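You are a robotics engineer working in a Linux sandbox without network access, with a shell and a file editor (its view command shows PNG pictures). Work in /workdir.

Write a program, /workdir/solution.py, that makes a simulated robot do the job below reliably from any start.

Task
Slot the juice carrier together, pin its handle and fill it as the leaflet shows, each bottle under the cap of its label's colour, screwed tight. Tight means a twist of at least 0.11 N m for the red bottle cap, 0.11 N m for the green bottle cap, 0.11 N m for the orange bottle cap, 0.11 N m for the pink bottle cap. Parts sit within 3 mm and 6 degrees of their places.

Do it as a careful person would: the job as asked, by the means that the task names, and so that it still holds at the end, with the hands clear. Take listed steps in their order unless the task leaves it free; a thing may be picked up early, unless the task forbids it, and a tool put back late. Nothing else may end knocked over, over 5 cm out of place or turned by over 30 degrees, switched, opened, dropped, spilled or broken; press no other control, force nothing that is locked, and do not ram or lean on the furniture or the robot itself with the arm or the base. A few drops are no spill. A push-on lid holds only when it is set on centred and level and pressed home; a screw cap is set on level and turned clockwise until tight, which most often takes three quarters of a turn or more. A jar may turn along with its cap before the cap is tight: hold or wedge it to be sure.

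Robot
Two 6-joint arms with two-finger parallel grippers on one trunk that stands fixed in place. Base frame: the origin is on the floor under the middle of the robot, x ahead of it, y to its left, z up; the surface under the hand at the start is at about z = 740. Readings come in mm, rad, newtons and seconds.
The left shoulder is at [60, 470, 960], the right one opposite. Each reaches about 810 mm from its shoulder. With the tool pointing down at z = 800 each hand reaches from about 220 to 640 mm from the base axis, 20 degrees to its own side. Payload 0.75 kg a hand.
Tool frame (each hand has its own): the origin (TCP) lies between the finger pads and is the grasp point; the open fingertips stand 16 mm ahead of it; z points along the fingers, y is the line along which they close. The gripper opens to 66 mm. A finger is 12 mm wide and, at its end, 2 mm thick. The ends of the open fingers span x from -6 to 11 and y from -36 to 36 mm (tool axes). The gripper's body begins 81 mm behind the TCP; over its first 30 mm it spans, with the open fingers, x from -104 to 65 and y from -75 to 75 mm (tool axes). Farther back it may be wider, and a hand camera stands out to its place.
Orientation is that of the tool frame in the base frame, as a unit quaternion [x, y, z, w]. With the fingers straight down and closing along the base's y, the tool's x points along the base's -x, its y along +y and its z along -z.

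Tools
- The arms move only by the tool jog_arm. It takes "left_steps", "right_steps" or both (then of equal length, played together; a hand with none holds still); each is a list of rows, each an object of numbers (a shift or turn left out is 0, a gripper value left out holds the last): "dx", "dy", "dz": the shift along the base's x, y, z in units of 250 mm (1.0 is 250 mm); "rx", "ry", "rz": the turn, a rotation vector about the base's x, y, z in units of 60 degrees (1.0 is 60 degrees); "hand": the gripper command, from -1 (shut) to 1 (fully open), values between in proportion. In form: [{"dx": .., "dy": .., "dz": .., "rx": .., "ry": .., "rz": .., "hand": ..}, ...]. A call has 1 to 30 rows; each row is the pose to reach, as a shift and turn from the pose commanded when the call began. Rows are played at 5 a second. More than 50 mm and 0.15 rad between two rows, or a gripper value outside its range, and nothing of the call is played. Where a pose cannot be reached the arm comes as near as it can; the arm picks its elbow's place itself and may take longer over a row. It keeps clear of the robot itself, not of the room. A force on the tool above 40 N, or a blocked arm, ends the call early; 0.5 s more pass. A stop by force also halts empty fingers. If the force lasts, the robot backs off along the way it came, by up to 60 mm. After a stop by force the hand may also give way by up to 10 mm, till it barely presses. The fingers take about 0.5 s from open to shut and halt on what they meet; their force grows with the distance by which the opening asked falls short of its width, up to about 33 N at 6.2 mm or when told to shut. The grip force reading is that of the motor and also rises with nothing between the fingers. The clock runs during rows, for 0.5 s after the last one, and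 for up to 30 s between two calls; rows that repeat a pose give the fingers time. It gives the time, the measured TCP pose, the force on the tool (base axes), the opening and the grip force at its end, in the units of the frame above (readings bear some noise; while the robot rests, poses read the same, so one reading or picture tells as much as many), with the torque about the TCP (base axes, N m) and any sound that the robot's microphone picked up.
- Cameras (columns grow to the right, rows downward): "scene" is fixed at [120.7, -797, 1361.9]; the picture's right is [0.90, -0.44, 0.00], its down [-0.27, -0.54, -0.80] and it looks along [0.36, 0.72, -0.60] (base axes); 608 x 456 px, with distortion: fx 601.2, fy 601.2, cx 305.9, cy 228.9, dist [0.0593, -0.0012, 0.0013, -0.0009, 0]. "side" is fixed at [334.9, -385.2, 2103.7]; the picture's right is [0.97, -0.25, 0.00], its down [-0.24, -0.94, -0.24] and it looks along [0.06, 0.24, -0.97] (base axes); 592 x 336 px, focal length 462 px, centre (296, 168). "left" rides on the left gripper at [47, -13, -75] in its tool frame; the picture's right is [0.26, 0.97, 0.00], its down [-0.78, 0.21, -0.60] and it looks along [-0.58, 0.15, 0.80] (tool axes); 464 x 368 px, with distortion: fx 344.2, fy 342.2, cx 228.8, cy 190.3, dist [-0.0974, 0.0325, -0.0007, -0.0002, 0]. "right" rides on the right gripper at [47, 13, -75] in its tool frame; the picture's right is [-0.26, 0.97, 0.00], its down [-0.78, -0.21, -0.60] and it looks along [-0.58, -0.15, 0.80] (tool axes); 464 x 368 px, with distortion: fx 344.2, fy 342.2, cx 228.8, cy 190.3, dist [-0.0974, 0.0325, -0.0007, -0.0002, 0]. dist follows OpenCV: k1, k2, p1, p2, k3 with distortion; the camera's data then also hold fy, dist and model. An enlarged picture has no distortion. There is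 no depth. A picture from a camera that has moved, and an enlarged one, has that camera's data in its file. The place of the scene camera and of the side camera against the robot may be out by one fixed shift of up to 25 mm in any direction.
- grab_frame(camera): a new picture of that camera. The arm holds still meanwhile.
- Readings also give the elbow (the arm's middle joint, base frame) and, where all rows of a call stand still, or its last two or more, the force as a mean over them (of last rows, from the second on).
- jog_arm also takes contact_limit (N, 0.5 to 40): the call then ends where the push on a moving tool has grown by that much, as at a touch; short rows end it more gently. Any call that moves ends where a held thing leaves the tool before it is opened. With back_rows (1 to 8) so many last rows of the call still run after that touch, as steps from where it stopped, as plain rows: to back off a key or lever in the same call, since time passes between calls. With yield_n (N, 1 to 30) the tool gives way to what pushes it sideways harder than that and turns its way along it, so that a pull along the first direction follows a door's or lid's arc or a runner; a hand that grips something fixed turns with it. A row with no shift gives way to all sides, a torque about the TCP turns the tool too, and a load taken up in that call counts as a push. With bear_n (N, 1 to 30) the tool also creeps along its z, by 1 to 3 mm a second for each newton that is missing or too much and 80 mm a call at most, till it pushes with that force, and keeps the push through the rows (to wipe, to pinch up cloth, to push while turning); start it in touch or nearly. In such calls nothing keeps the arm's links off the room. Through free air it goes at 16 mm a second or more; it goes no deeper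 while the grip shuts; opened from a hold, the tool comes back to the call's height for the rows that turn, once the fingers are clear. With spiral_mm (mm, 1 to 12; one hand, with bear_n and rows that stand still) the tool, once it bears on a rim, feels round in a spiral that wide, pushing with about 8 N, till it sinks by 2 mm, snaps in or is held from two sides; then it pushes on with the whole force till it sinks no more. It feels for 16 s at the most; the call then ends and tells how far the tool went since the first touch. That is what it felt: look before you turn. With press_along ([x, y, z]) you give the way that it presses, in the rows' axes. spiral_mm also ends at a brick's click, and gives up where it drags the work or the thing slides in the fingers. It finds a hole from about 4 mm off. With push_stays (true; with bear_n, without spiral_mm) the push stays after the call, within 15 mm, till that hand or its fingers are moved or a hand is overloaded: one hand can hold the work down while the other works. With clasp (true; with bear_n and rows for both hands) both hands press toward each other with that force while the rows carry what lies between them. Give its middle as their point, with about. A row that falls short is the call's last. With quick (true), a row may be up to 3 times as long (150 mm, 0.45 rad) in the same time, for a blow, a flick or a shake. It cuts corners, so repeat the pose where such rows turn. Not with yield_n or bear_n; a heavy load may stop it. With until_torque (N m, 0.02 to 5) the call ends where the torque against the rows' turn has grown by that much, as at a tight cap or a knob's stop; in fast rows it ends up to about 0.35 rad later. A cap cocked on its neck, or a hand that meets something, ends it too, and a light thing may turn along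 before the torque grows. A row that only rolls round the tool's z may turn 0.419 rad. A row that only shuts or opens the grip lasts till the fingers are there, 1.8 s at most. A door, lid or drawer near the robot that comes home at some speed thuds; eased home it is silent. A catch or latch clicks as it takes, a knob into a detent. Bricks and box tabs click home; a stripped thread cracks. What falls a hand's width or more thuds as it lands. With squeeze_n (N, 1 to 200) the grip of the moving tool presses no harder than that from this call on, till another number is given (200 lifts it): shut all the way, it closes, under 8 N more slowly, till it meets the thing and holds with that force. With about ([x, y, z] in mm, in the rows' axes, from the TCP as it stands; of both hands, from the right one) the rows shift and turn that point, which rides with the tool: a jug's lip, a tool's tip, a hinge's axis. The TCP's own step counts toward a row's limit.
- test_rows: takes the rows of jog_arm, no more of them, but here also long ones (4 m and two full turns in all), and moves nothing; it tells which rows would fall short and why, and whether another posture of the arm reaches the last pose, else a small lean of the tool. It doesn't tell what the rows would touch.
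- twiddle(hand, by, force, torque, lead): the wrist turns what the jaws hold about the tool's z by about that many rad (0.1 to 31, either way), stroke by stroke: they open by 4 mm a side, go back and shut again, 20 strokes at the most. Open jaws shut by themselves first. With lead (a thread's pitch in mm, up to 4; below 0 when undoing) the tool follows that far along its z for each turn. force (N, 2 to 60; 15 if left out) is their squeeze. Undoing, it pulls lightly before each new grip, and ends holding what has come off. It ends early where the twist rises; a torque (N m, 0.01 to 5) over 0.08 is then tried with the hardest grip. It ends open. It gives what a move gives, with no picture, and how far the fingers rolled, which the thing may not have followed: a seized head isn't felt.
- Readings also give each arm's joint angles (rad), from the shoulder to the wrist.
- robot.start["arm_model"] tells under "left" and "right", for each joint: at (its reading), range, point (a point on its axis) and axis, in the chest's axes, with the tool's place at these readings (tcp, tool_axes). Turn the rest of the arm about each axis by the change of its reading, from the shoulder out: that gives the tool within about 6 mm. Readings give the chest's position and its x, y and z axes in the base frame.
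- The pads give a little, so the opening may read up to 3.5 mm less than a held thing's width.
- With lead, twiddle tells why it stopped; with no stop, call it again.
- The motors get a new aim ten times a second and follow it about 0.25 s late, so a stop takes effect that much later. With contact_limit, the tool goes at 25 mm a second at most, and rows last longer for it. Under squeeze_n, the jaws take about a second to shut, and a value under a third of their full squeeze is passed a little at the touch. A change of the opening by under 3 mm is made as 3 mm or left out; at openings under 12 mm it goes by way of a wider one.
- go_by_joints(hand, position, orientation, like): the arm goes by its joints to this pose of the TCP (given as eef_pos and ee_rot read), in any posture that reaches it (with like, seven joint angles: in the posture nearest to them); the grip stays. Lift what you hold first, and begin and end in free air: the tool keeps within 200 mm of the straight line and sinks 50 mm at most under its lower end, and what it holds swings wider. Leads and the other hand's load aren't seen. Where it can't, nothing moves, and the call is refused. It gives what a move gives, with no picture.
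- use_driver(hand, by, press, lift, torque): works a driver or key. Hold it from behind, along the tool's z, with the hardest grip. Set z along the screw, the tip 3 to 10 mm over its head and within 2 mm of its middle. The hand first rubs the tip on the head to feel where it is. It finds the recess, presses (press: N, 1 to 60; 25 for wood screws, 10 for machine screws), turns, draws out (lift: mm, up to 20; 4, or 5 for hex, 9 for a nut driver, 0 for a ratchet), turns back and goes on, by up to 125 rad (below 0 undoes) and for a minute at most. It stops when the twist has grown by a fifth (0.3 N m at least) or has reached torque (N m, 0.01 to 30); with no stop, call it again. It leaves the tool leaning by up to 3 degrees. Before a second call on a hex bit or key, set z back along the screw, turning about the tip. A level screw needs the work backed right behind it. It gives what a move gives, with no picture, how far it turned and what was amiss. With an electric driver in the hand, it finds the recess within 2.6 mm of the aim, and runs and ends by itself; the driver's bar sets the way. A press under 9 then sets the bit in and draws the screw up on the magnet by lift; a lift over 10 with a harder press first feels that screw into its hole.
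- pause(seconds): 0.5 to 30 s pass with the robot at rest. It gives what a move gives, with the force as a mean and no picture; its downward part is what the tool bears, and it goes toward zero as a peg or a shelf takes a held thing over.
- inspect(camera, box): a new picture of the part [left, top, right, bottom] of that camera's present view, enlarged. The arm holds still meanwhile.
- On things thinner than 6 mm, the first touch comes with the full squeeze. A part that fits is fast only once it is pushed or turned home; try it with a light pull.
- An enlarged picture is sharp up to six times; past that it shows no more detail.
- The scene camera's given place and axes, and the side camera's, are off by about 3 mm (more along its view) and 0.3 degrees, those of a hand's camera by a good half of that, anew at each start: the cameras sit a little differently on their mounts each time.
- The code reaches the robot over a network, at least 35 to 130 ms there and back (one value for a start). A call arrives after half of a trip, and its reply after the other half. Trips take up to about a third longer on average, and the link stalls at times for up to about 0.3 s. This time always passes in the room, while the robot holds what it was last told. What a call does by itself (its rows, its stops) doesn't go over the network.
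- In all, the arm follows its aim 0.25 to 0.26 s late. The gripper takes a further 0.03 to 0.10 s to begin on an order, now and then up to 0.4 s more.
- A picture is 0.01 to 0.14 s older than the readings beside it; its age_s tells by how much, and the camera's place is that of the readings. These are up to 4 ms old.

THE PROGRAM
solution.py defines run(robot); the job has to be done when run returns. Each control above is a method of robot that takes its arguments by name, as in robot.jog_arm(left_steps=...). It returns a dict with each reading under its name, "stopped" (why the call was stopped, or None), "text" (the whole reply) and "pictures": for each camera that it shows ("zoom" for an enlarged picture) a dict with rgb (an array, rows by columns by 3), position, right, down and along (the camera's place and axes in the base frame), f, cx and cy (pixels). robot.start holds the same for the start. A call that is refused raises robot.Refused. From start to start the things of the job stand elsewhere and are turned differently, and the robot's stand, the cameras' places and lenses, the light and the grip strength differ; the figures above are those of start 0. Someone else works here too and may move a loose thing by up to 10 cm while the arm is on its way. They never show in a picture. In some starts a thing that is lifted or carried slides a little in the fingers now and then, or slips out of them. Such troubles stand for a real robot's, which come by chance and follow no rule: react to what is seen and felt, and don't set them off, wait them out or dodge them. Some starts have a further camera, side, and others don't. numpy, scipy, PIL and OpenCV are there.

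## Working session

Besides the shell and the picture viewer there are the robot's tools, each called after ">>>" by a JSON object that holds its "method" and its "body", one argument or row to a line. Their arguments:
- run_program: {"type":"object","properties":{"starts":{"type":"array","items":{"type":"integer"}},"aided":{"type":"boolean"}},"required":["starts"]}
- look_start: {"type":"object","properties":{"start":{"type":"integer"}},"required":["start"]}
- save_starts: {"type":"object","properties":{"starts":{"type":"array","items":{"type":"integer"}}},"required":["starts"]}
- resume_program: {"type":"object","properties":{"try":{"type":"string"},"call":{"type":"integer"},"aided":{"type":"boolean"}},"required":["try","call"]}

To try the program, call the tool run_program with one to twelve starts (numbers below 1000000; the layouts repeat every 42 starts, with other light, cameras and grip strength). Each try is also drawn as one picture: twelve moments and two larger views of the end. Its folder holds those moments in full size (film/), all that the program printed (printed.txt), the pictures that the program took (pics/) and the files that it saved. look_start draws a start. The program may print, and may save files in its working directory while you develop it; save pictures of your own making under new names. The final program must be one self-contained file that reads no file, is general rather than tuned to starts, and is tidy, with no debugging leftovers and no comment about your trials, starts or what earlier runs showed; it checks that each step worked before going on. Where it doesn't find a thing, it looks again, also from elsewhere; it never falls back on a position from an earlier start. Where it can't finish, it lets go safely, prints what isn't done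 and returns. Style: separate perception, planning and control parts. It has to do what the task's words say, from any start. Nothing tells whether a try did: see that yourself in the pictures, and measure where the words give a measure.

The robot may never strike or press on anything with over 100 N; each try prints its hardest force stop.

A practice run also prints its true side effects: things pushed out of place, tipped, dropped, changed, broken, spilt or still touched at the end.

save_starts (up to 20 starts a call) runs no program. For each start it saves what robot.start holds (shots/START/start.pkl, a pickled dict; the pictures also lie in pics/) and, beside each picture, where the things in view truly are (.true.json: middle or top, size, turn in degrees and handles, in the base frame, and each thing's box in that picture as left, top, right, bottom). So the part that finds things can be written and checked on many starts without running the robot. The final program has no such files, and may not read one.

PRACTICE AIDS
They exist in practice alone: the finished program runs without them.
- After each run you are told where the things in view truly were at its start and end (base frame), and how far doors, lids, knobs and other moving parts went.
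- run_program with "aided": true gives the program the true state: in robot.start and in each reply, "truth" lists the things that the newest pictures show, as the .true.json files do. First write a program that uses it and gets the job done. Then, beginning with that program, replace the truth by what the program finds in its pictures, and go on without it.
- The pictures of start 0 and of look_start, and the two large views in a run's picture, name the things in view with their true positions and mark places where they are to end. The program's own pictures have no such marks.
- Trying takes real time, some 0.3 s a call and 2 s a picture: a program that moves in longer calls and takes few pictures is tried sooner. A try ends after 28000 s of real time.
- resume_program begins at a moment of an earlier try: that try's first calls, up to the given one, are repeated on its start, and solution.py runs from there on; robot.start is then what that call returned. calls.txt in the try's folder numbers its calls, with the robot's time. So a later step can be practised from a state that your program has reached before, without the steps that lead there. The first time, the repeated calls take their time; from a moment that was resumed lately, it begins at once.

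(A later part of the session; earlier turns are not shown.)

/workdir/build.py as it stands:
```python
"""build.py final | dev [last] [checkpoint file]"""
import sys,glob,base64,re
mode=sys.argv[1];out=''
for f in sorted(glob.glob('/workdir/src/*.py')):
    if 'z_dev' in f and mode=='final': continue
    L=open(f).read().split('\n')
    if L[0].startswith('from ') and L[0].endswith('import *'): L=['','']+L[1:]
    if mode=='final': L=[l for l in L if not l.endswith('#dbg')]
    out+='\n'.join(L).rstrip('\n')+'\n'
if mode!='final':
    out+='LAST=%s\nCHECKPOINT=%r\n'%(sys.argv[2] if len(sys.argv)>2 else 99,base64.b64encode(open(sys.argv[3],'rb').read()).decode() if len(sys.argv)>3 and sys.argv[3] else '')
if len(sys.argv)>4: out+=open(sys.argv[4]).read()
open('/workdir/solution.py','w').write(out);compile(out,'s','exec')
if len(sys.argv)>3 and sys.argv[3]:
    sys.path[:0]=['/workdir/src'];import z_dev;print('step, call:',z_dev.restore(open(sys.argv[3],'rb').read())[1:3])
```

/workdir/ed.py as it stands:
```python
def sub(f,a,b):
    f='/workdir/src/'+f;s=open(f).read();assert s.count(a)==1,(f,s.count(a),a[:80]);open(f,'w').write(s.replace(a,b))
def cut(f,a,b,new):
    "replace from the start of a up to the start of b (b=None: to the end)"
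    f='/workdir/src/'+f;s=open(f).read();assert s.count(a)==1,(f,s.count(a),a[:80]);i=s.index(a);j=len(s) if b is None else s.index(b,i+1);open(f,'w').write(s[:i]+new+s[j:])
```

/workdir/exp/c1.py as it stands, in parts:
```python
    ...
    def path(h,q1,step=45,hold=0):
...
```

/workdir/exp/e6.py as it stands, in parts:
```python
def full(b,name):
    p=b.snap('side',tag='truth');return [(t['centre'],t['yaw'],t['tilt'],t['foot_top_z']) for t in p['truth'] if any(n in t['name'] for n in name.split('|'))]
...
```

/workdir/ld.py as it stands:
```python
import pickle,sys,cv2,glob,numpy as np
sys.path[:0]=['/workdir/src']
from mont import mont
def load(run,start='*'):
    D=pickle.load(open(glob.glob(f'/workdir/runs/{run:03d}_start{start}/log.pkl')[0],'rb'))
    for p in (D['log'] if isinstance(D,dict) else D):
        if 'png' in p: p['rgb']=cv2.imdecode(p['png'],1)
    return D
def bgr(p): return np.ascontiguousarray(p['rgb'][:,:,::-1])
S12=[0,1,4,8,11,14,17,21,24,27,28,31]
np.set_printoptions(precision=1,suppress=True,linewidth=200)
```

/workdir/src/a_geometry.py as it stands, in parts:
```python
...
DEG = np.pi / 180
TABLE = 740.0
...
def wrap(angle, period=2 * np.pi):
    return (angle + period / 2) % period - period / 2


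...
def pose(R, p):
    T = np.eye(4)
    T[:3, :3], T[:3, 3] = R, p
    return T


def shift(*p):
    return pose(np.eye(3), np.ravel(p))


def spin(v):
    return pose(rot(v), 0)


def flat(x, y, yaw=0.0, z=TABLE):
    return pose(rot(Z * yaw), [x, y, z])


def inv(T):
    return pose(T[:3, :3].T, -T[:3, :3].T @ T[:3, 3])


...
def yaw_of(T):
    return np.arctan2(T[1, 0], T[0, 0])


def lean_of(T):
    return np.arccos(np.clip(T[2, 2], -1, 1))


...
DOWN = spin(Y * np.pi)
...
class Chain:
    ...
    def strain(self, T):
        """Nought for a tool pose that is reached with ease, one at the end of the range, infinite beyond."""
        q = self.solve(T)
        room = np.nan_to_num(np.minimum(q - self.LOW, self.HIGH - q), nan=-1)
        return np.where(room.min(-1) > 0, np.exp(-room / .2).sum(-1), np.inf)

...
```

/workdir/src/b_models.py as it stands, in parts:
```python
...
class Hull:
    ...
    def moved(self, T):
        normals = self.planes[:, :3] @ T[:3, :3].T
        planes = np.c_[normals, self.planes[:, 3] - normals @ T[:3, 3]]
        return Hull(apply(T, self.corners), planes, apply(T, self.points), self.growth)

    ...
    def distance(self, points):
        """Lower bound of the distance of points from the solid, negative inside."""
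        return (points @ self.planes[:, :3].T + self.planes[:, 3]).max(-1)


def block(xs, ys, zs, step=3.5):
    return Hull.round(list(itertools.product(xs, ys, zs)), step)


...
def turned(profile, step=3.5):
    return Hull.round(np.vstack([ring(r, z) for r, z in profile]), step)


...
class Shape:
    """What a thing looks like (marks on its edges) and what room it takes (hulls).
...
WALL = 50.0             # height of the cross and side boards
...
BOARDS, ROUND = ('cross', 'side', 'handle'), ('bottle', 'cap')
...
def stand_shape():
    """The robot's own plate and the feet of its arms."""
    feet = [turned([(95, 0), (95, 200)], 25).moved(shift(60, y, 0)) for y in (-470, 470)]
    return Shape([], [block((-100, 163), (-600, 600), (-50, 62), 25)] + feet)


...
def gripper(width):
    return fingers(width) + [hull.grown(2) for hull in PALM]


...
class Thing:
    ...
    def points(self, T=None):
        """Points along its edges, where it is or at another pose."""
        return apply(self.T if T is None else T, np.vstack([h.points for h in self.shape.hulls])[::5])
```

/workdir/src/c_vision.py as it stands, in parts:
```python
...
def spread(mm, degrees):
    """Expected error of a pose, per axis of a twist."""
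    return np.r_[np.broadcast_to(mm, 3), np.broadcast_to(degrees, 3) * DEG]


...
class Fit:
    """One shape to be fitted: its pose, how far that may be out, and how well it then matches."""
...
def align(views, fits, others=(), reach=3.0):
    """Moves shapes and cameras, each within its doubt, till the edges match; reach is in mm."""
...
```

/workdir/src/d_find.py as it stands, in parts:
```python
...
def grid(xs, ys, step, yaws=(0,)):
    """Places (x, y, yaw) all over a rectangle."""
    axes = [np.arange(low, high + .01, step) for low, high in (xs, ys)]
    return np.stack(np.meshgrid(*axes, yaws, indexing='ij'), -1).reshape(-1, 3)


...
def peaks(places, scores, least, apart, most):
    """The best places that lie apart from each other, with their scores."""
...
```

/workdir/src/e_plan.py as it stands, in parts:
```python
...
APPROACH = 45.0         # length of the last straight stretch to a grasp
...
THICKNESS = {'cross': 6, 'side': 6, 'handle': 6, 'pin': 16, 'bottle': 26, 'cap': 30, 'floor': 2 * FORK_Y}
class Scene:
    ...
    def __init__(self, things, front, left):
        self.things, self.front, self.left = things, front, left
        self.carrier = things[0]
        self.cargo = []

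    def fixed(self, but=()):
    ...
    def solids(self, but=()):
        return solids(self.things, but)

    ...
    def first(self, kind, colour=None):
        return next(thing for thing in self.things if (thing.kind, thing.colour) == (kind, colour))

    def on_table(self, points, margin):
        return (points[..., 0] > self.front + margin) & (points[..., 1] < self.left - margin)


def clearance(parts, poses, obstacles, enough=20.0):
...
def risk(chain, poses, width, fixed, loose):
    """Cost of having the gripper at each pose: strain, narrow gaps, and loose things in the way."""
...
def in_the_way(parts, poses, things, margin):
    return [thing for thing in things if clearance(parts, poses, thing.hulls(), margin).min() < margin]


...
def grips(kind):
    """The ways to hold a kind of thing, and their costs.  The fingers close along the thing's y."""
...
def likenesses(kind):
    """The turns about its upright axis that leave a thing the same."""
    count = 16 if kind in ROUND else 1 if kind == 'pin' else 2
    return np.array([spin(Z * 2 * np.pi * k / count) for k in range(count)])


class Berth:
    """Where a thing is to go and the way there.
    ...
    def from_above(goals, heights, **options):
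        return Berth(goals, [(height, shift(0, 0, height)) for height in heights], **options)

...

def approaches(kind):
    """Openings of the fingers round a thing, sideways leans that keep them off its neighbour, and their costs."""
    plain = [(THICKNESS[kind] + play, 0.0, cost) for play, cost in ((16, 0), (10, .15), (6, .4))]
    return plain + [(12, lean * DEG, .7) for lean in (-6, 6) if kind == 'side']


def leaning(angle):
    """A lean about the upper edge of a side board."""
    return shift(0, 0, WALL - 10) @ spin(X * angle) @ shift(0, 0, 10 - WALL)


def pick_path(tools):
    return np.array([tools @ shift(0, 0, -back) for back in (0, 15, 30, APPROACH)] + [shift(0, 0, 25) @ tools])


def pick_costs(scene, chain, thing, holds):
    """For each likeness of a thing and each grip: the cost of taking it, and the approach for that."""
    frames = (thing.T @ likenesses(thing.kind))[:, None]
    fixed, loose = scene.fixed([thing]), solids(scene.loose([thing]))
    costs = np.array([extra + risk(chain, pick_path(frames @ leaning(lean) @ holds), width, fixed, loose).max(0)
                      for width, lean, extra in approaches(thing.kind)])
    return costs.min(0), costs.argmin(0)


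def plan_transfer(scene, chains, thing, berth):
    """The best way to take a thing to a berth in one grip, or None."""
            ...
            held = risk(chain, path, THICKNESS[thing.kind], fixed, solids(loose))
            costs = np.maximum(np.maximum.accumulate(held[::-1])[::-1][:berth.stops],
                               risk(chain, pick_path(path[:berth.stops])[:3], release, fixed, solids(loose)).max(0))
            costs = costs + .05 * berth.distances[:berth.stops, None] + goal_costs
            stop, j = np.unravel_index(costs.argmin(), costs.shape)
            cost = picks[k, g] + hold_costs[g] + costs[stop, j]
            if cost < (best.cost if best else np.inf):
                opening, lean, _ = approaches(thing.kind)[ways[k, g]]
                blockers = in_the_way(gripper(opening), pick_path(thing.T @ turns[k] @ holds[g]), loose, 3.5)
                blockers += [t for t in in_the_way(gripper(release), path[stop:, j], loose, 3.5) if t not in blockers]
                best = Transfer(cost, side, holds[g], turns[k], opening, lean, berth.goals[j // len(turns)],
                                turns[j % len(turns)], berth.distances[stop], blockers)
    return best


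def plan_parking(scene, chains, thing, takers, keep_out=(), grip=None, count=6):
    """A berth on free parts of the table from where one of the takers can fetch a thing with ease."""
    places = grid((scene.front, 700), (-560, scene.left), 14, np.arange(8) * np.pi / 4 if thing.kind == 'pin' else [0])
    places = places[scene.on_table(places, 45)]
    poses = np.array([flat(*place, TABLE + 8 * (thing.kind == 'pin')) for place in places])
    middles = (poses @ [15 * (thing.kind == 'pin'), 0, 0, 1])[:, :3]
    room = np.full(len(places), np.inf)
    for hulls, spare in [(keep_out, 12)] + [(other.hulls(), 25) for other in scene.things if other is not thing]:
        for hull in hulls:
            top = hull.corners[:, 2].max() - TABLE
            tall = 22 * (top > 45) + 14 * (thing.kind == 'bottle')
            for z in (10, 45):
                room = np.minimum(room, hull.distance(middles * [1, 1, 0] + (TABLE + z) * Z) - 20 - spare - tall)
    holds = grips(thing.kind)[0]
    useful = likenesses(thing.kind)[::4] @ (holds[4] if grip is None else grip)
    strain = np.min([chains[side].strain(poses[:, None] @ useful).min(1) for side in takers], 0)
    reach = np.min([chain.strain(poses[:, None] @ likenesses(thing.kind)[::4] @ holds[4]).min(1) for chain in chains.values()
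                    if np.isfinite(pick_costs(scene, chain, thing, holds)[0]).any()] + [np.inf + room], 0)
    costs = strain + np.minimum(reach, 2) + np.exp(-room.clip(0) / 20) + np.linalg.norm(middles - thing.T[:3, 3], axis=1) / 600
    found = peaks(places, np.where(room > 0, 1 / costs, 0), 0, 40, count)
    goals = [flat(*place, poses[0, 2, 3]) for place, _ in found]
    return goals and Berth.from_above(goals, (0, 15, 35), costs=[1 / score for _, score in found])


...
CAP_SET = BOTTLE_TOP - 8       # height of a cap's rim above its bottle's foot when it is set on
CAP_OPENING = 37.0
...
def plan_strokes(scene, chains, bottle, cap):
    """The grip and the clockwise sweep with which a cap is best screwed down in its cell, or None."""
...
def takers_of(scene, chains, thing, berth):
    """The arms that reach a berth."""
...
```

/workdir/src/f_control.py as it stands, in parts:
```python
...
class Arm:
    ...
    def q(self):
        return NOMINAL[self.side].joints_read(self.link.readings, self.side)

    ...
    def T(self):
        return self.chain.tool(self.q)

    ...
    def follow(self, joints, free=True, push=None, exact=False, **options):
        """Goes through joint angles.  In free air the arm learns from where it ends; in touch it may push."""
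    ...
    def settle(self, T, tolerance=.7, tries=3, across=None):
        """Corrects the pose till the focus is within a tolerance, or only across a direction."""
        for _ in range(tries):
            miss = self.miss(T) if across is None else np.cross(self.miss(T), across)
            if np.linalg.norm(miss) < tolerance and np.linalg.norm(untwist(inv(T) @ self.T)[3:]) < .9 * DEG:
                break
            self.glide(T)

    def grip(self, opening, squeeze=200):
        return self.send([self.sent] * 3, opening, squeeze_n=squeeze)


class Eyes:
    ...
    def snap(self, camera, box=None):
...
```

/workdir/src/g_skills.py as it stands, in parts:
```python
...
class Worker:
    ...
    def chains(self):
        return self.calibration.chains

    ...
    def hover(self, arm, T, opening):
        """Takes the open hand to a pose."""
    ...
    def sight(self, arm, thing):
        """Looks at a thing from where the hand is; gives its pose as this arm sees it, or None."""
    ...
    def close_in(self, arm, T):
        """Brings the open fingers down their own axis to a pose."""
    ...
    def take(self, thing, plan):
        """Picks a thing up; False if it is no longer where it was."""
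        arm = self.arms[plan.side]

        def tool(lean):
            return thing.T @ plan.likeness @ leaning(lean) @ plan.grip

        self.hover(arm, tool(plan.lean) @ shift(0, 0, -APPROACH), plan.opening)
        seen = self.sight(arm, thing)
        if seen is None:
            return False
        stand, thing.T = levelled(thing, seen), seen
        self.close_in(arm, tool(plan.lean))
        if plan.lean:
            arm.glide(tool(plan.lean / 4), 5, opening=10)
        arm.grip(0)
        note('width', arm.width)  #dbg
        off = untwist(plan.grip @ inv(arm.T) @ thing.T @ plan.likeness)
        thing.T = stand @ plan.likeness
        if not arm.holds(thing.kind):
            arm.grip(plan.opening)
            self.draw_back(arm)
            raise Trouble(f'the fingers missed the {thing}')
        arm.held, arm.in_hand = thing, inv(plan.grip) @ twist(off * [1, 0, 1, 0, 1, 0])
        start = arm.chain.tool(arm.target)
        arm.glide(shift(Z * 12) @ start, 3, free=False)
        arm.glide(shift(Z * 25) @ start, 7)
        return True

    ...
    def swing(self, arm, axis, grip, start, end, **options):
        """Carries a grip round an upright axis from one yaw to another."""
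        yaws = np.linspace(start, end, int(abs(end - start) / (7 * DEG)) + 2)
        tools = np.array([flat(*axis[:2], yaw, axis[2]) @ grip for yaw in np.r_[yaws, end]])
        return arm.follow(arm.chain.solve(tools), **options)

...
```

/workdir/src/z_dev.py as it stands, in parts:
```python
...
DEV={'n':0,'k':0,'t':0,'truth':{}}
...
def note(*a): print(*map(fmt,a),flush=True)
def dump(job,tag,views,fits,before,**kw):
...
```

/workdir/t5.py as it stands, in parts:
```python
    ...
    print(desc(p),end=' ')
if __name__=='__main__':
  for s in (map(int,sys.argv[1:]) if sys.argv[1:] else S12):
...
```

View /workdir/v/a.png

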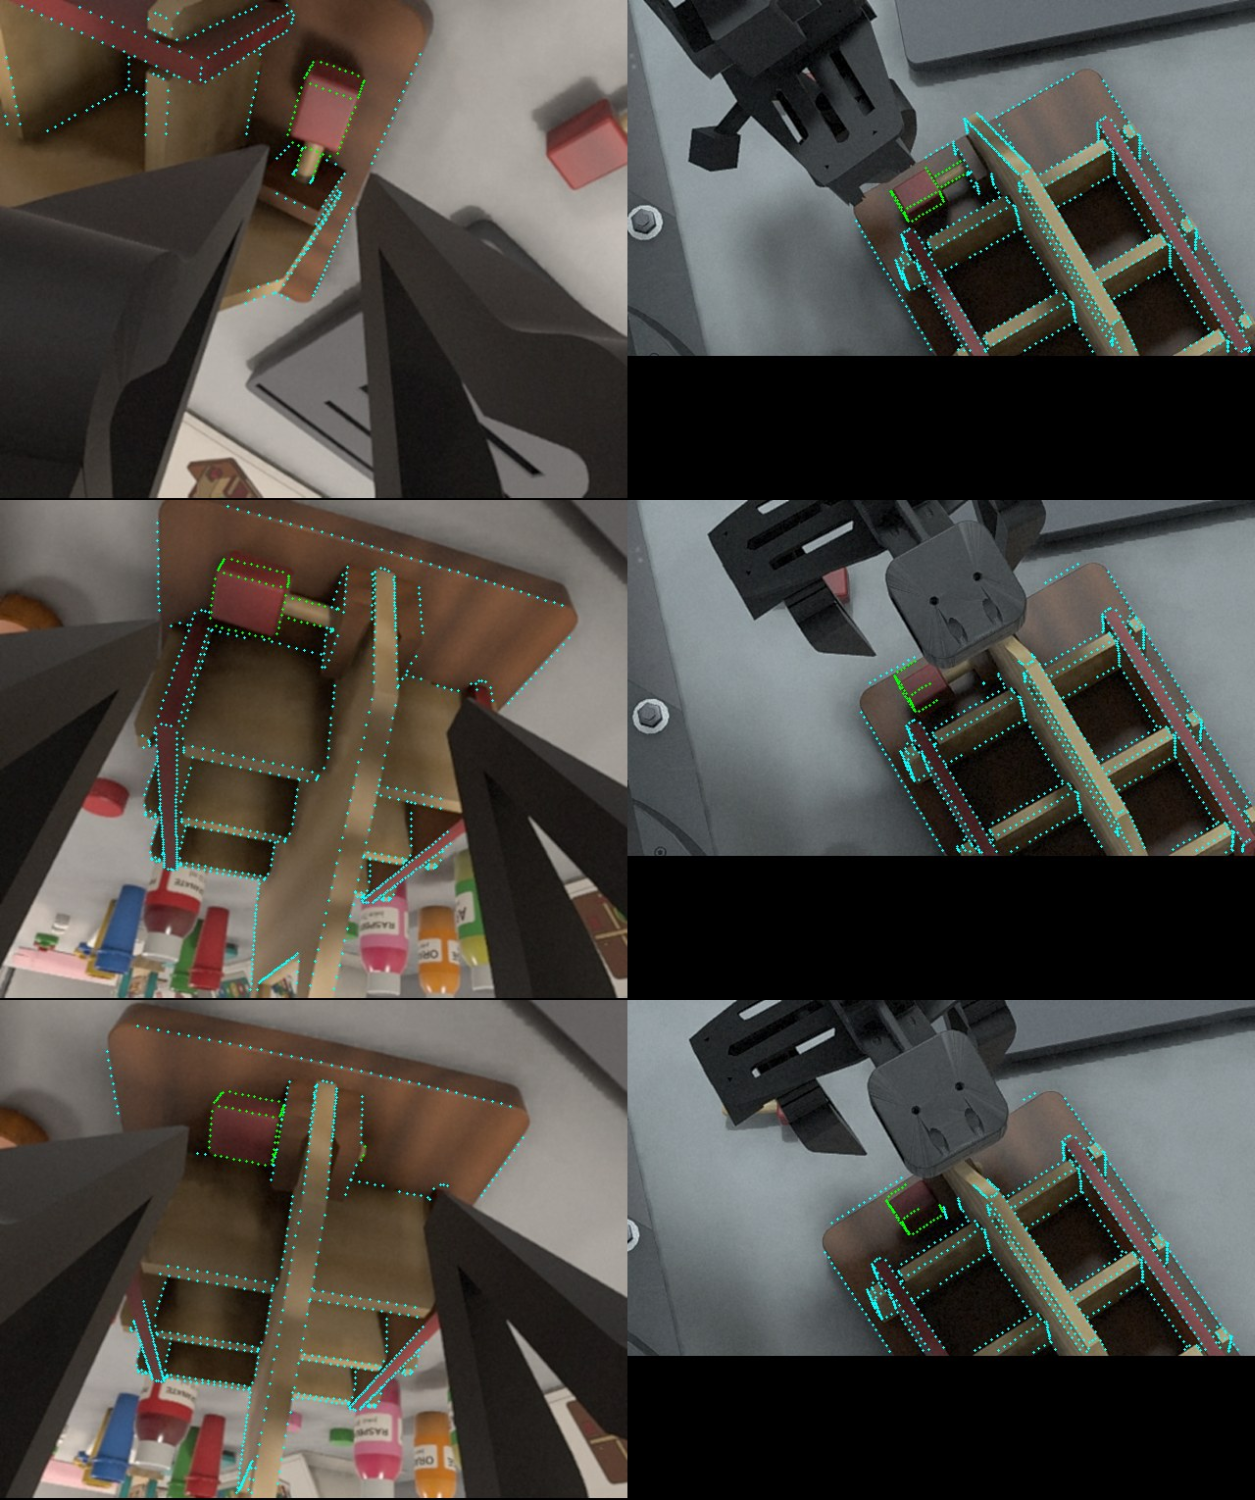

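```bash
cd /workdir; cat > e1.py <<'E'
import sys;sys.path[:0]=['/workdir']
from ed import *
sub('b_models.py','''    """The robot's own plate and the feet of its arms."""
    feet = [turned([(95, 0), (95, 200)], 25).moved(shift(60, y, 0)) for y in (-470, 470)]
    return Shape([], [block((-100, 163), (-600, 600), (-50, 62), 25)] + feet)''','''    """The room round its own plate and the feet of its arms that the robot keeps its hands out of."""
    feet = [turned([(110, 0), (110, 200)], 25).moved(shift(60, y, 0)) for y in (-470, 470)]
    return Shape([], [block((-100, 184), (-600, 600), (-50, 102), 25)] + feet)''')
sub('e_plan.py','''        self.things, self.front, self.left = things, front, left
''','''        self.things, self.front, self.left = things, front, left
        # Only as far as the things of the job stand is the table known to be bare.
        self.right = min(thing.T[1, 3] for thing in things if thing.kind not in ('stranger', 'leaflet')) - 20
''')
sub('e_plan.py','''
    def on_table(self, points, margin):
        return (points[..., 0] > self.front + margin) & (points[..., 1] < self.left - margin)
''','')
cut('e_plan.py','def approaches(kind)','def pick_path','''def approaches(kind):
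    """Openings of the fingers round a thing, sideways leans that keep them off its neighbours, and their costs."""
    plain = [(THICKNESS[kind] + play, 0.0, cost) for play, cost in ((16, 0), (10, .15), (6, .4))]
    leans = {'side': [(12, 6, .7)], 'pin': [(28, 12, .8), (28, 24, 1.4)]}.get(kind, [])
    return plain + [(width, way * lean * DEG, cost) for width, lean, cost in leans for way in (-1, 1)]


def leaning(kind, angle):
    """A lean of the hand about the upper edge of a side board, or about a pin."""
    if kind == 'pin':
        return shift(0, 0, 7 * abs(angle)) @ spin(X * angle)
    return shift(0, 0, WALL - 10) @ spin(X * angle) @ shift(0, 0, 10 - WALL)


''')
sub('e_plan.py','''    costs = np.array([extra + risk(chain, pick_path(frames @ leaning(lean) @ holds), width, fixed, loose).max(0)
                      for width, lean, extra in approaches(thing.kind)])''','''    costs = np.array([risk(chain, pick_path(frames @ leaning(thing.kind, lean) @ holds), width, fixed, loose).max(0)
                      + extra for width, lean, extra in approaches(thing.kind)])''')
sub('e_plan.py','''                blockers = in_the_way(gripper(opening), pick_path(thing.T @ turns[k] @ holds[g]), loose, 3.5)
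''','''                tool = thing.T @ turns[k] @ leaning(thing.kind, lean) @ holds[g]
                blockers = in_the_way(gripper(opening), pick_path(tool), loose, 3.5)
''')
sub('g_skills.py','leaning(lean) @ plan.grip','leaning(thing.kind, lean) @ plan.grip')
sub('g_skills.py','        if plan.lean:\n','        if plan.lean and thing.kind in BOARDS:\n')
cut('e_plan.py','def plan_parking','Reach = ','''def plan_parking(scene, chains, thing, takers, keep_out=(), grip=None, count=10):
    """A berth on free parts of the table from where one of the takers can fetch a thing with ease."""
    is_pin = thing.kind == 'pin'
    places = grid((scene.front + 40, 700), (scene.right, scene.left - 45), 14, np.arange(12 if is_pin else 1) * np.pi / 6)
    poses = np.array([flat(*place, TABLE + 8 * is_pin) for place in places])
    middles = (poses @ [12 * is_pin, 0, 0, 1])[:, :3]
    room = np.full(len(places), np.inf)
    for hulls, spare in [(keep_out, 10)] + [(other.hulls(), 18) for other in scene.things if other is not thing]:
        for hull in hulls:
            tall = 18 * (hull.corners[:, 2].max() > TABLE + 45) + 10 * (thing.kind == 'bottle')
            for z in (10, 45):
                room = np.minimum(room, hull.distance(middles * [1, 1, 0] + (TABLE + z) * Z) - 20 - spare - tall)
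    places, poses, middles, room = (values[room > 0] for values in (places, poses, middles, room))
    holds, turns = grips(thing.kind)[0], likenesses(thing.kind)[::2]
    fixed, loose = scene.fixed([thing]), solids(scene.loose([thing]))
    givers = [(chain, holds[np.isfinite(pick_costs(scene, chain, thing, holds)[0]).any(0)]) for chain in chains.values()]
    giving = np.min([chain.strain(poses[:, None, None] @ turns[::2, None] @ usable[::3]).min((1, 2), initial=np.inf)
                     for chain, usable in givers], 0)
    tools = poses[:, None] @ turns @ (holds[4] if grip is None else grip)
    taking = np.min([chains[side].strain(tools).min(1) for side in takers], 0)
    costs = giving + taking + np.exp(-room / 20) + np.linalg.norm(middles - thing.T[:3, 3], axis=1) / 600
    rows = np.array([row for (row, _, _), _ in peaks(np.c_[np.arange(len(places)), 0 * room, room], 1 / costs, 0, .5, 150)], int)
    costs[rows] += np.min([risk(chains[side], pick_path(tools[rows]), THICKNESS[thing.kind] + 10, fixed, loose).max(0).min(1)
                           for side in takers], 0) - taking[rows]
    found = peaks(places[rows], 1 / costs[rows], 0, 20, count)
    goals = [flat(*place, TABLE + 8 * is_pin) for place, _ in found]
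    return goals and Berth.from_above(goals, (0, 15, 35), costs=[1 / score for _, score in found])


''')
sub('e_plan.py','''    rows = np.array([row for (row, _, _), _ in peaks(np.c_[np.arange(len(places)), 0 * room, room], 1 / costs, 0, .5, 150)], int)
''','''    rows = np.argsort(costs)[:min(400, np.isfinite(costs).sum())]
''')
sub('e_plan.py',"pick_path(tools[rows]), THICKNESS[thing.kind] + 10, fixed, loose).max(0).min(1)\n                           for side in takers], 0) - taking[rows]","tools[rows], THICKNESS[thing.kind] + 10, fixed, loose).min(1)\n                           for side in takers], 0) - taking[rows]")
E
python e1.py; grep -n "on_table" src/*.py; (python t5.py 0 1 4 8 11 14 > v/o1.txt 2>&1 &) ; python t5.py 17 21 24 27 28 31; sleep 5; cat v/o1.txt
```

```text
17 [490 -137 -92] =>[349 -132 -92] r1.6n17B l1.8 r2.3 r2.9 l2.6 l4.5 l2.3 | r2.2 <l1.0> <r2.1> | =>[397 -148 -47] r0.5n9 (r4.3)r5.2B <r1.0> <r4.9B> 
    =>[413 -196 27] r0.7n15 r0.5 r1.3 r0.5 r0.5 r1.6 r2.4w45 r1.4 r2.7w40 r2.1 r2.3w45 r1.4 r2.7w40 8s
21 [391 -102 -93] r1.6 r1.9 r1.9 l2.5 l4.5 l1.5 | r3.9 <l1.0> <l2.3> | =>[376 -116 -63] r0.5n7 (r2.0)r5.1B <r0.9> <r2.2> 
    =>[344 -132 -123] r0.7n13 r1.3 r0.8 r0.5 r0.6 r1.4 r2.5w50 r1.5 r2.6w35 r1.7 r2.4w45 (NONE)NONE r2.6w40 10s
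24 [415 -60 -162] =>[324 -84 -117] r0.8n13 l1.1 l1.3 l1.8 l2.7 l5.0 l1.2 | l2.5 <l1.0> <l2.1> | =>[356 -84 -42] r0.8n15 r1.9 <r0.9> <r2.1> 
    =>[324 -84 -117] r0.8n15 r0.5 r0.7 r0.6 r0.5 r1.6 r2.6w35 r1.4 r2.7w35 r2.5 r2.5w45 (NONE)NONE r2.7w35 10s
27 [430 80 -95] l0.8 l0.8 l0.8 l2.3 l3.3 l0.5 | (l1.3)l1.4 <l0.9> <l2.1> | (r1.7)r1.3 <r1.1> <r2.4> 
    =>[391 -4 -170] l1.7n15 r0.8 r1.7 l3.1 l1.9 r5.1 r2.5w50 r1.4 r2.8w35 (r3.1)l1.5 l2.5w45 l1.9 l2.7w35 11s
28 [433 53 9] l0.9 l0.9 l0.9 l2.6 l3.3 l0.6 | (l3.1)r1.2 <l1.0> <r2.2> | =>[342 44 -50] l0.9n13 (l5.5)r1.2 <r4.9B> <r2.1> 
    l1.5 (r4.8)l1.3 r0.6 r0.6 (r2.8)l2.0 l2.4w50 (NONE)NONE l2.9w35 r1.5 r2.5w45 r1.5 r2.7w35 12s
31 [490 -96 -93] =>[387 -100 -78] r1.5n13B l2.0 r2.7 r3.0 l2.5 l3.7 l1.2 | r7.2B <l1.0> <r2.1> | r2.0 <r0.9> <r2.1> 
    =>[403 -132 -138] r0.7n13 r0.6 r0.5 r0.6 r2.4 r1.6 r2.6w50 r1.7 r2.6w35 r2.4 r2.7w35 r1.4 r2.7w40 7s
0 [425 -112 -86] =>[374 -100 -86] r0.5n7 l1.5 r2.2 r2.6 l2.5 l3.8 l1.2 | l1.8 <l1.0> <r2.1> | (l2.1)r5.1 <r4.9B> <r5.5B> 
    =>[374 -116 -116] r0.5n7 r1.0 r0.5 r0.5 r0.7 r2.0 r2.8w35 r1.4 r2.7w40 r1.6 r2.5w45 r1.5 r2.6w35 9s
1 [560 22 174] =>[406 28 174] l2.9n19BB l1.1 l0.8 l0.6 l2.4 l3.4 l1.2 | =>[406 -20 -125] r2.3n13B l2.0 <l1.1> <l2.1> | (l1.8)r1.7 <r1.4> <r2.1> 
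    =>[390 -164 -125] r3.2n18BBB r0.7 r0.8 r0.5 r1.1 r2.1 r2.5w45 r2.8 r2.7w40 l2.4 r2.4w50 r1.4 r2.7w35 11s
4 [536 85 -171] =>[491 92 -171] l0.9n7 l1.2 l0.9 l0.6 l2.3 l3.4 l0.7 | =>[507 60 -96] l8.4n8B (l2.5)l1.1 <l1.0> <l2.1> | (l5.7)r5.8B <r2.8> <r5.1B> 
    =>[395 -132 -126] l9.4n15BBB r0.9 r1.7 l1.2 r0.7 r2.4 r2.7w35 r1.4 r2.7w40 r1.6 r2.5w45 r1.7 r2.6w35 12s
8 [477 -44 -86] =>[403 -36 168] r1.3n21 l2.3 l1.3 l0.8 l2.4 l3.9 l1.1 | =>[419 -68 -71] r2.0n23B r2.8 <l1.0> <l2.3> | r1.1 <r0.9> <r2.1> 
    =>[403 -164 -131] r0.9n13 r0.5 r0.5 r1.3 r0.6 (l2.3)r1.5 r2.6w45 r2.4 r2.6w40 r1.7 r2.5w45 l3.8 r2.6w35 9s
11 [370 48 -91] l0.7 l0.7 l0.8 l2.5 l3.3 l0.4 | (r3.3)l2.2 <l1.0> <l2.1> | (l7.8)r3.5 <r1.0> <r2.1> 
    =>[295 -84 -106] r1.9n16B r0.5 r0.5 r0.7 l1.2 r1.9 r2.6w45 r2.2 r2.7w40 r1.5 r2.4w45 r1.5 r2.7w35 11s
14 [573 -92 -116] =>[415 -36 -101] r2.9n19BB l0.9 l1.4 l2.0 l2.4 l4.2 l1.7 | l1.4 <l1.0> <l2.1> | (NONE)NONE <r1.0> <r2.0> 
    =>[431 -180 -116] r2.4n17BB r0.7 r0.8 r0.8 r0.5 r2.1 r3.0w35 (l1.9)r1.9 r2.8w35 r1.4 r2.4w45 r1.4 r2.7w35 10s
```

```bash
cd /workdir; cat > t11.py <<'E'
import t5
from t5 import *
def tr(sc,ch,b,be):
    p=plan_transfer(sc,ch,b,be)
    if p is None and b.loose:
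        tk=takers_of(sc,ch,b,be);pk=tk and plan_parking(sc,ch,b,tk,(),be.grips and be.grips[0][0]);q=pk and plan_transfer(sc,ch,b,pk)
        if not q or q.cost>4:
            print('\n  ##',b,b.T[:2,3],yaw_of(b.T)/DEG,'takers',tk,'park',pk and pk.costs,'picks',[pick_costs(sc,c,b,grips(b.kind)[0])[0].min() for c in ch.values()],'gap',np.min([h.distance(b.T[:3,3]) for h in sc.carrier.hulls()]),q and q.cost)
        if q: b.T=q.goal
src=open('t5.py').read();exec(src[src.index("if __name__"):])
E
python t11.py 14 21 24 28 4 11 | grep '##'
```

```text
  ## pin [362.3 193.8] 0.0 takers ['right'] park [] picks [np.float64(0.21078300959040805), np.float64(inf)] gap 112.48997272188024 []
  ## green cap [ 248.9 -221.2] 0.0 takers ['left', 'right'] park [] picks [np.float64(inf), np.float64(inf)] gap 25.33714488128488 []
  ## green cap [205.  -82.3] 0.0 takers ['left', 'right'] park [] picks [np.float64(inf), np.float64(inf)] gap 39.49803856976368 []
  ## pin [245.1 123.1] -161.00138497838003 takers ['right'] park [2.1] picks [np.float64(2.572683782831997), np.float64(inf)] gap 21.01010968093646 5.4833210771876395
  ## pink bottle [ 642.7 -135.9] 0.0 takers ['left'] park [3.1 3.1] picks [np.float64(inf), np.float64(0.6029356412829406)] gap 226.69234008448194 4.817352994379071
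  ## pink cap [213.9   2.1] 0.0 takers ['left'] park [] picks [np.float64(inf), np.float64(inf)] gap 58.505960889873904 []
  ## pin [613.9 283. ] -88.20700672225271 takers ['right'] park [2.7 6.3 6.3 6.5 6.6] picks [np.float64(0.7698090839378834), np.float64(inf)] gap 131.84818118239366 5.690918084929812
  ## pin [219.  134.8] -2.69472029446129 takers ['right'] park [1.7 1.7 1.8 1.8 2.1 3.1 4.1 6.1 6.3 7.5] picks [np.float64(0.4252320942160772), np.float64(inf)] gap 85.94652878935 7.789897305153554
```

```bash
cd /workdir; cat > exp/cap1.py <<'E'
def tr(name):
    t=[v for k,v in DEV['truth'].items() if name in k];return t[0] if t else None
def experiment(job):
    sc=job.scene;bottle,cap=sc.first('bottle','orange'),sc.first('cap','orange')
    plan=plan_strokes(sc,job.chains,bottle,cap);note(plan.side,plan.cost,plan.start/DEG,plan.sweep/DEG,lean_of(plan.grip@DOWN)/DEG)
    arm=job.arms[plan.side];axis=cap.T[:3,3].copy()
    tool=lambda yaw: flat(*axis[:2],yaw,axis[2])@plan.grip
    job.hover(arm,tool(plan.start)@shift(0,0,-APPROACH),42)
    seen=job.sight(arm,cap);axis=seen[:3,3].copy();print(tr('orange bottle cap'))
    job.close_in(arm,tool(plan.start))
    def state(tag):
        r=job.link.readings;s=arm.side;C=arm.T@inv(plan.grip)
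        note('  ',tag,'yaw',wrap(yaw_of(C)-plan.start)/DEG,C[:3,3]-axis,'F',np.array(r[s+'_ft_force']),'M',' '.join('%.2f'%m for m in r[s+'_moment']),'Mtool %.3f'%(np.array(r[s+'_moment'])@arm.T[:3,2]),'w',arm.width)
    for k in range(20):
        P=10 if k<12 else 15 if k<16 else 20
        arm.grip(0)
        arm.follow([arm.target]*2,False,-Z*P)
        if k%3==0 or k>9: state('pressed')
        st=job.swing(arm,axis,plan.grip,plan.start,plan.start-plan.sweep,free=False,push=-Z*P,until_torque=.25)
        state('turned')
        arm.follow([arm.target]*2,False)
        arm.grip(CAP_OPENING)
        job.swing(arm,axis,plan.grip,yaw_of(arm.T@inv(plan.grip)) if st else plan.start-plan.sweep,plan.start if not st else yaw_of(arm.T@inv(plan.grip))+wrap(plan.start-yaw_of(arm.T@inv(plan.grip))))
        views=[job.eyes.snap(arm.side)];c,b=tr('orange bottle cap'),tr('orange juice')
        fit=Fit(cap.shape,pose(np.eye(3),axis),spread([2,2,1],[1,1,0]));align(views,[fit],sc.solids([cap,bottle]),3)
        dump(job,'cap',views,[fit],[pose(np.eye(3),axis)])
        note(k,P,st,'cap',c['centre'],c['yaw'],'bottle',b['centre'],b['yaw'],'rel',wrap(c['yaw']-b['yaw'],360))
        axis[2]=max(axis[2]-.33,bottle.T[2,3]+CAP_SET-4)
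        arm.settle(tool(plan.start),.8,2)
E
python build.py dev 99 runs/017_start21/ck99.bin exp/cap1.py
```

```text
step, call: (99, 852)
```

>>> {"method": "resume_program", "body": {
  "try": "017_start21",
  "call": 852,
  "aided": true
}}

```text
start 21: the program ran to its end; ended at 1415 s after 166 calls; force stops 0; side effects: none; picture: runs/020_start21/film.png
truly, at the start (base frame, mm): carrier floor middle [393.0, -103.0, 762.0], turned -93.0 degrees; cross board middle [295.0, 147.0, 775.0], turned -93.0 degrees; cross board middle [329.0, 145.0, 775.0], turned -93.0 degrees; cross board middle [363.0, 144.0, 775.0], turned -93.0 degrees; side board middle [397.0, 142.0, 770.0], turned -93.0 degrees; side board middle [431.0, 141.0, 770.0], turned -93.0 degrees; handle board middle [465.0, 139.0, 814.0], turned -93.0 degrees; locking pin middle [381.0, -278.0, 748.0], turned 166.0 degrees; locking pin middle [488.0, -267.0, 748.0], turned 117.0 degrees; pomegranate juice bottle middle [322.0, -299.0, 788.0], turned 113.0 degrees; apple juice bottle middle [510.0, -127.0, 788.0], turned 99.0 degrees; orange juice bottle middle [593.0, -74.0, 788.0], turned -58.0 degrees; raspberry juice bottle middle [594.0, -157.0, 788.0], turned -146.0 degrees; red bottle cap middle [262.0, -3.0, 747.0], turned -23.0 degrees; green bottle cap middle [251.0, -221.0, 747.0], turned 54.0 degrees; orange bottle cap middle [487.0, -406.0, 747.0], turned -176.0 degrees
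truly, at the end (base frame, mm): carrier floor middle [362.0, -132.0, 762.0], turned -124.0 degrees; cross board middle [391.0, -89.0, 778.0], turned 146.0 degrees; cross board middle [362.0, -132.0, 778.0], turned 146.0 degrees; cross board middle [333.0, -175.0, 778.0], turned 146.0 degrees; side board middle [319.0, -103.0, 782.0], turned -124.0 degrees; side board middle [405.0, -161.0, 782.0], turned -124.0 degrees; handle board middle [362.0, -132.0, 826.0], turned -124.0 degrees; locking pin middle [308.0, -197.0, 771.0], turned -123.0 degrees; locking pin middle [401.0, -57.0, 771.0], turned -121.0 degrees; pomegranate juice bottle middle [356.0, -96.0, 805.0], turned 170.0 degrees; apple juice bottle middle [326.0, -138.0, 805.0], turned 21.0 degrees; orange juice bottle middle [393.0, -125.0, 805.0], turned 7.0 degrees; raspberry juice bottle middle [369.0, -166.0, 805.0], turned -23.0 degrees; red bottle cap middle [262.0, -3.0, 747.0], turned -23.0 degrees; green bottle cap middle [251.0, -221.0, 747.0], turned 54.0 degrees; orange bottle cap middle [393.0, -125.0, 849.0], turned -116.0 degrees
 [-0.  -1.  -4.3] F [ 2.   0.4 21.8] M -0.14 0.40 0.15 Mtool -0.063 w 29.20
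   turned yaw -44.46 [-2.7 -5.3 -4.9] F [ 6.3  4.3 14.6] M -0.22 0.20 0.28 Mtool -0.151 w 28.80
#91 c968 cap right m0.51/65 [-1.3 0.1 0.7 | 0.2 -0.1 0.0] sd [0.5 0.2 0.5]
13 15 None cap [393.0, -125.0, 849.0] 154.00 bottle [393.0, -125.0, 805.0] -86.00 rel -120.00
   pressed yaw 0.13 [-0.4 -2.6 -6.7] F [-0.6 -0.3 19.2] M -0.07 0.34 0.14 Mtool -0.085 w 29.00
   turned yaw -44.53 [-2.1 -6.6 -6.8] F [ 7.5  4.7 12.5] M -0.10 0.13 0.25 Mtool -0.172 w 29.00
#92 c977 cap right m0.63/65 [-2.5 -0.8 0.7 | -0.6 -0.1 0.0] sd [0.6 0.2 0.4]
14 15 None cap [393.0, -124.0, 849.0] 108.00 bottle [393.0, -124.0, 805.0] -133.00 rel -119.00
   pressed yaw 0.08 [ 0.7 -1.2 -1.2] F [ 4.8  2.7 14.2] M 0.07 0.24 -0.03 Mtool 0.017 w 29.20
   turned yaw -44.56 [-1.  -3.5 -3.4] F [ 6.6  5.4 15.3] M -0.15 0.14 0.26 Mtool -0.168 w 28.80
#93 c986 cap right m0.70/64 [-2.5 0.2 0.5 | -0.1 0.2 0.0] sd [0.5 0.2 0.4]
15 15 None cap [394.0, -123.0, 849.0] 72.00 bottle [394.0, -123.0, 805.0] -168.00 rel -120.00
   pressed yaw 0.65 [-0.1 -1.  -8.4] F [ 1.9  2.4 25.7] M -0.09 0.19 0.05 Mtool -0.003 w 29.00
   turned yaw -44.04 [-2.2 -5.5 -8.3] F [ 7.   4.3 18.2] M -0.17 0.16 0.32 Mtool -0.215 w 28.80
#94 c994 cap right m0.69/64 [-2.4 0.3 0.7 | 0.2 0.9 0.0] sd [0.5 0.2 0.4]
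16 20 None cap [394.0, -123.0, 849.0] 23.00 bottle [394.0, -123.0, 805.0] 144.00 rel -121.00
   pressed yaw 0.13 [ 0.  -1.3 -8.1] F [ 0.7  0.7 24.4] M 0.02 0.19 0.03 Mtool -0.026 w 29.00
   turned yaw -44.01 [-3.4 -4.7 -8.1] F [ 6.5  5.2 18.6] M -0.07 0.15 0.29 Mtool -0.212 w 29.00
#95 c1002 cap right m0.78/65 [-2.6 0.4 0.8 | 0.1 0.8 0.0] sd [0.5 0.2 0.4]
17 20 None cap [394.0, -123.0, 849.0] -27.00 bottle [394.0, -123.0, 805.0] 94.00 rel -121.00
   pressed yaw 0.08 [-0.6 -0.7 -0.1] F [ 7.8  6.8 20.8] M -0.08 0.30 0.06 Mtool -0.007 w 29.20
   turned yaw -44.13 [-2.2 -6.5 -6.6] F [ 8.1  4.7 20.2] M -0.17 0.14 0.35 Mtool -0.248 w 29.20
#96 c1011 cap right m0.44/64 [-0.4 -0.0 0.1 | 0.0 -0.0 0.0] sd [0.5 0.3 0.5]
18 20 None cap [393.0, -124.0, 849.0] -71.00 bottle [393.0, -124.0, 805.0] 51.00 rel -122.00
   pressed yaw 0.22 [-1.  -1.1 -7.6] F [-1.4 -0.9 24.2] M 0.19 0.06 -0.10 Mtool 0.025 w 29.40
   turned yaw -43.65 [-3.5 -4.8 -7.4] F [ 6.9  4.5 20.1] M -0.08 0.06 0.37 Mtool -0.310 w 29.40
#97 c1018 cap right m0.48/65 [-0.1 -0.3 0.2 | 0.1 -0.5 0.0] sd [0.6 0.3 0.5]
19 20 None cap [393.0, -125.0, 849.0] -116.00 bottle [393.0, -125.0, 805.0] 7.00 rel -123.00
```

```bash
cd /workdir; cut -c1-170 runs/020_start21/printed.txt | grep -v '^#' | head -60
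```

```text
right 2.39 -190.00 45.00 22.00
{'name': 'orange bottle cap', 'centre': [397.0, -123.0, 853.0], 'size': [30.0, 30.0, 15.0], 'yaw': 61.0, 'tilt': 0, 'foot_top_z': [845.0, 860.0]}
close_in miss [ 0.1 -0.4 -0.1]
   pressed yaw -0.01 [-0.2  0.2 -1. ] F [ 0.3  0.4 18.3] M 0.08 -0.21 -0.07 Mtool 0.022 w 29.20
   turned yaw -44.82 [-1.5 -1.7 -1.2] F [9.9 7.6 9.8] M -0.22 0.06 0.22 Mtool -0.139 w 29.20
0 10 None cap [396.0, -124.0, 853.0] 16.00 bottle [396.0, -124.0, 805.0] 14.00 rel 2.00
   turned yaw -44.45 [ 0.3 -2.  -1.4] F [8.2 7.1 9.8] M -0.14 0.14 0.22 Mtool -0.133 w 28.80
1 10 None cap [396.0, -122.0, 852.0] -29.00 bottle [396.0, -122.0, 805.0] 13.00 rel -42.00
   turned yaw -44.76 [-1.  -1.9 -0.7] F [ 8.   5.1 10.8] M -0.21 0.17 0.23 Mtool -0.117 w 29.40
2 10 None cap [395.0, -123.0, 852.0] -74.00 bottle [395.0, -123.0, 805.0] 12.00 rel -86.00
   pressed yaw -0.00 [ 0.2  0.3 -1.7] F [-6.6 -6.  15.7] M 0.19 -0.17 -0.12 Mtool 0.030 w 29.40
   turned yaw -44.71 [-2.  -2.5 -1.9] F [8.2 4.9 9.8] M -0.06 0.25 0.21 Mtool -0.107 w 29.40
3 10 None cap [394.0, -124.0, 852.0] -119.00 bottle [394.0, -124.0, 805.0] 8.00 rel -127.00
   turned yaw -44.86 [-1.1 -3.  -0.7] F [4.5 3.4 9.9] M 0.01 0.20 0.08 Mtool -0.016 w 29.20
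4 10 None cap [394.0, -123.0, 851.0] -164.00 bottle [394.0, -123.0, 805.0] 7.00 rel -171.00
   turned yaw -44.65 [-1.5 -2.1  0. ] F [5.4 3.6 9.9] M -0.04 0.05 0.16 Mtool -0.125 w 29.20
5 10 None cap [394.0, -123.0, 851.0] 151.00 bottle [394.0, -123.0, 805.0] 7.00 rel 144.00
   pressed yaw 0.29 [ 0.5 -0.  -0.5] F [-2.6 -2.3 17.8] M -0.24 0.30 0.17 Mtool -0.050 w 29.20
   turned yaw -44.63 [-1.1 -2.5 -0.7] F [7.1 5.7 9.1] M -0.05 0.25 0.14 Mtool -0.044 w 29.20
6 10 None cap [394.0, -123.0, 850.0] 106.00 bottle [394.0, -123.0, 805.0] 6.00 rel 100.00
   turned yaw -44.81 [-0.9 -2.2  0.3] F [ 7.7  4.4 11.1] M -0.07 0.26 0.17 Mtool -0.063 w 29.40
7 10 None cap [395.0, -122.0, 850.0] 61.00 bottle [395.0, -122.0, 805.0] 5.00 rel 56.00
   turned yaw -44.53 [-1.9 -2.1 -1.3] F [8.  5.5 9.7] M -0.06 0.25 0.27 Mtool -0.163 w 29.20
8 10 None cap [394.0, -123.0, 850.0] 16.00 bottle [394.0, -123.0, 805.0] 1.00 rel 15.00
   pressed yaw 0.33 [ 0.1  0.3 -0.8] F [-4.6 -3.  16.9] M 0.09 -0.05 -0.02 Mtool -0.018 w 29.20
   turned yaw -44.30 [-1.5 -1.8 -0.7] F [8.2 5.8 9.8] M -0.01 0.15 0.21 Mtool -0.148 w 29.20
9 10 None cap [395.0, -122.0, 849.0] -29.00 bottle [395.0, -122.0, 805.0] 0.00 rel -29.00
   pressed yaw 0.50 [0.3 1.2 0. ] F [ 3.6  3.  19.1] M -0.17 0.41 0.07 Mtool 0.023 w 29.40
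   turned yaw -44.64 [-0.9 -1.2  0.1] F [ 8.4  5.7 10.5] M -0.09 0.17 0.24 Mtool -0.152 w 29.40
10 10 None cap [395.0, -122.0, 849.0] -74.00 bottle [395.0, -122.0, 805.0] -2.00 rel -72.00
   pressed yaw 0.35 [-0.2  0.8 -0.5] F [-6.7 -5.4 16.1] M 0.12 -0.22 -0.09 Mtool 0.026 w 29.40
   turned yaw -44.69 [-1.8 -2.6 -0.8] F [ 8.   4.9 10.6] M -0.14 0.28 0.25 Mtool -0.117 w 29.40
11 10 None cap [394.0, -123.0, 849.0] -119.00 bottle [394.0, -123.0, 805.0] -7.00 rel -112.00
   pressed yaw 0.17 [-0.8 -0.2 -3.5] F [-3.5 -2.1 21.1] M -0.07 0.30 0.04 Mtool 0.008 w 29.20
   turned yaw -44.26 [-3.  -4.5 -5.6] F [ 7.7  5.  13.3] M -0.20 0.15 0.31 Mtool -0.199 w 28.80
12 15 None cap [393.0, -125.0, 849.0] -158.00 bottle [393.0, -125.0, 805.0] -39.00 rel -119.00
   pressed yaw 0.61 [-0.  -1.  -4.3] F [ 2.   0.4 21.8] M -0.14 0.40 0.15 Mtool -0.063 w 29.20
   turned yaw -44.46 [-2.7 -5.3 -4.9] F [ 6.3  4.3 14.6] M -0.22 0.20 0.28 Mtool -0.151 w 28.80
13 15 None cap [393.0, -125.0, 849.0] 154.00 bottle [393.0, -125.0, 805.0] -86.00 rel -120.00
   pressed yaw 0.13 [-0.4 -2.6 -6.7] F [-0.6 -0.3 19.2] M -0.07 0.34 0.14 Mtool -0.085 w 29.00
   turned yaw -44.53 [-2.1 -6.6 -6.8] F [ 7.5  4.7 12.5] M -0.10 0.13 0.25 Mtool -0.172 w 29.00
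14 15 None cap [393.0, -124.0, 849.0] 108.00 bottle [393.0, -124.0, 805.0] -133.00 rel -119.00
   pressed yaw 0.08 [ 0.7 -1.2 -1.2] F [ 4.8  2.7 14.2] M 0.07 0.24 -0.03 Mtool 0.017 w 29.20
   turned yaw -44.56 [-1.  -3.5 -3.4] F [ 6.6  5.4 15.3] M -0.15 0.14 0.26 Mtool -0.168 w 28.80
15 15 None cap [394.0, -123.0, 849.0] 72.00 bottle [394.0, -123.0, 805.0] -168.00 rel -120.00
   pressed yaw 0.65 [-0.1 -1.  -8.4] F [ 1.9  2.4 25.7] M -0.09 0.19 0.05 Mtool -0.003 w 29.00
   turned yaw -44.04 [-2.2 -5.5 -8.3] F [ 7.   4.3 18.2] M -0.17 0.16 0.32 Mtool -0.215 w 28.80
16 20 None cap [394.0, -123.0, 849.0] 23.00 bottle [394.0, -123.0, 805.0] 144.00 rel -121.00
   pressed yaw 0.13 [ 0.  -1.3 -8.1] F [ 0.7  0.7 24.4] M 0.02 0.19 0.03 Mtool -0.026 w 29.00
   turned yaw -44.01 [-3.4 -4.7 -8.1] F [ 6.5  5.2 18.6] M -0.07 0.15 0.29 Mtool -0.212 w 29.00
17 20 None cap [394.0, -123.0, 849.0] -27.00 bottle [394.0, -123.0, 805.0] 94.00 rel -121.00
   pressed yaw 0.08 [-0.6 -0.7 -0.1] F [ 7.8  6.8 20.8] M -0.08 0.30 0.06 Mtool -0.007 w 29.20
   turned yaw -44.13 [-2.2 -6.5 -6.6] F [ 8.1  4.7 20.2] M -0.17 0.14 0.35 Mtool -0.248 w 29.20
18 20 None cap [393.0, -124.0, 849.0] -71.00 bottle [393.0, -124.0, 805.0] 51.00 rel -122.00
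   pressed yaw 0.22 [-1.  -1.1 -7.6] F [-1.4 -0.9 24.2] M 0.19 0.06 -0.10 Mtool 0.025 w 29.40
   turned yaw -43.65 [-3.5 -4.8 -7.4] F [ 6.9  4.5 20.1] M -0.08 0.06 0.37 Mtool -0.310 w 29.40
19 20 None cap [393.0, -125.0, 849.0] -116.00 bottle [393.0, -125.0, 805.0] 7.00 rel -123.00
```

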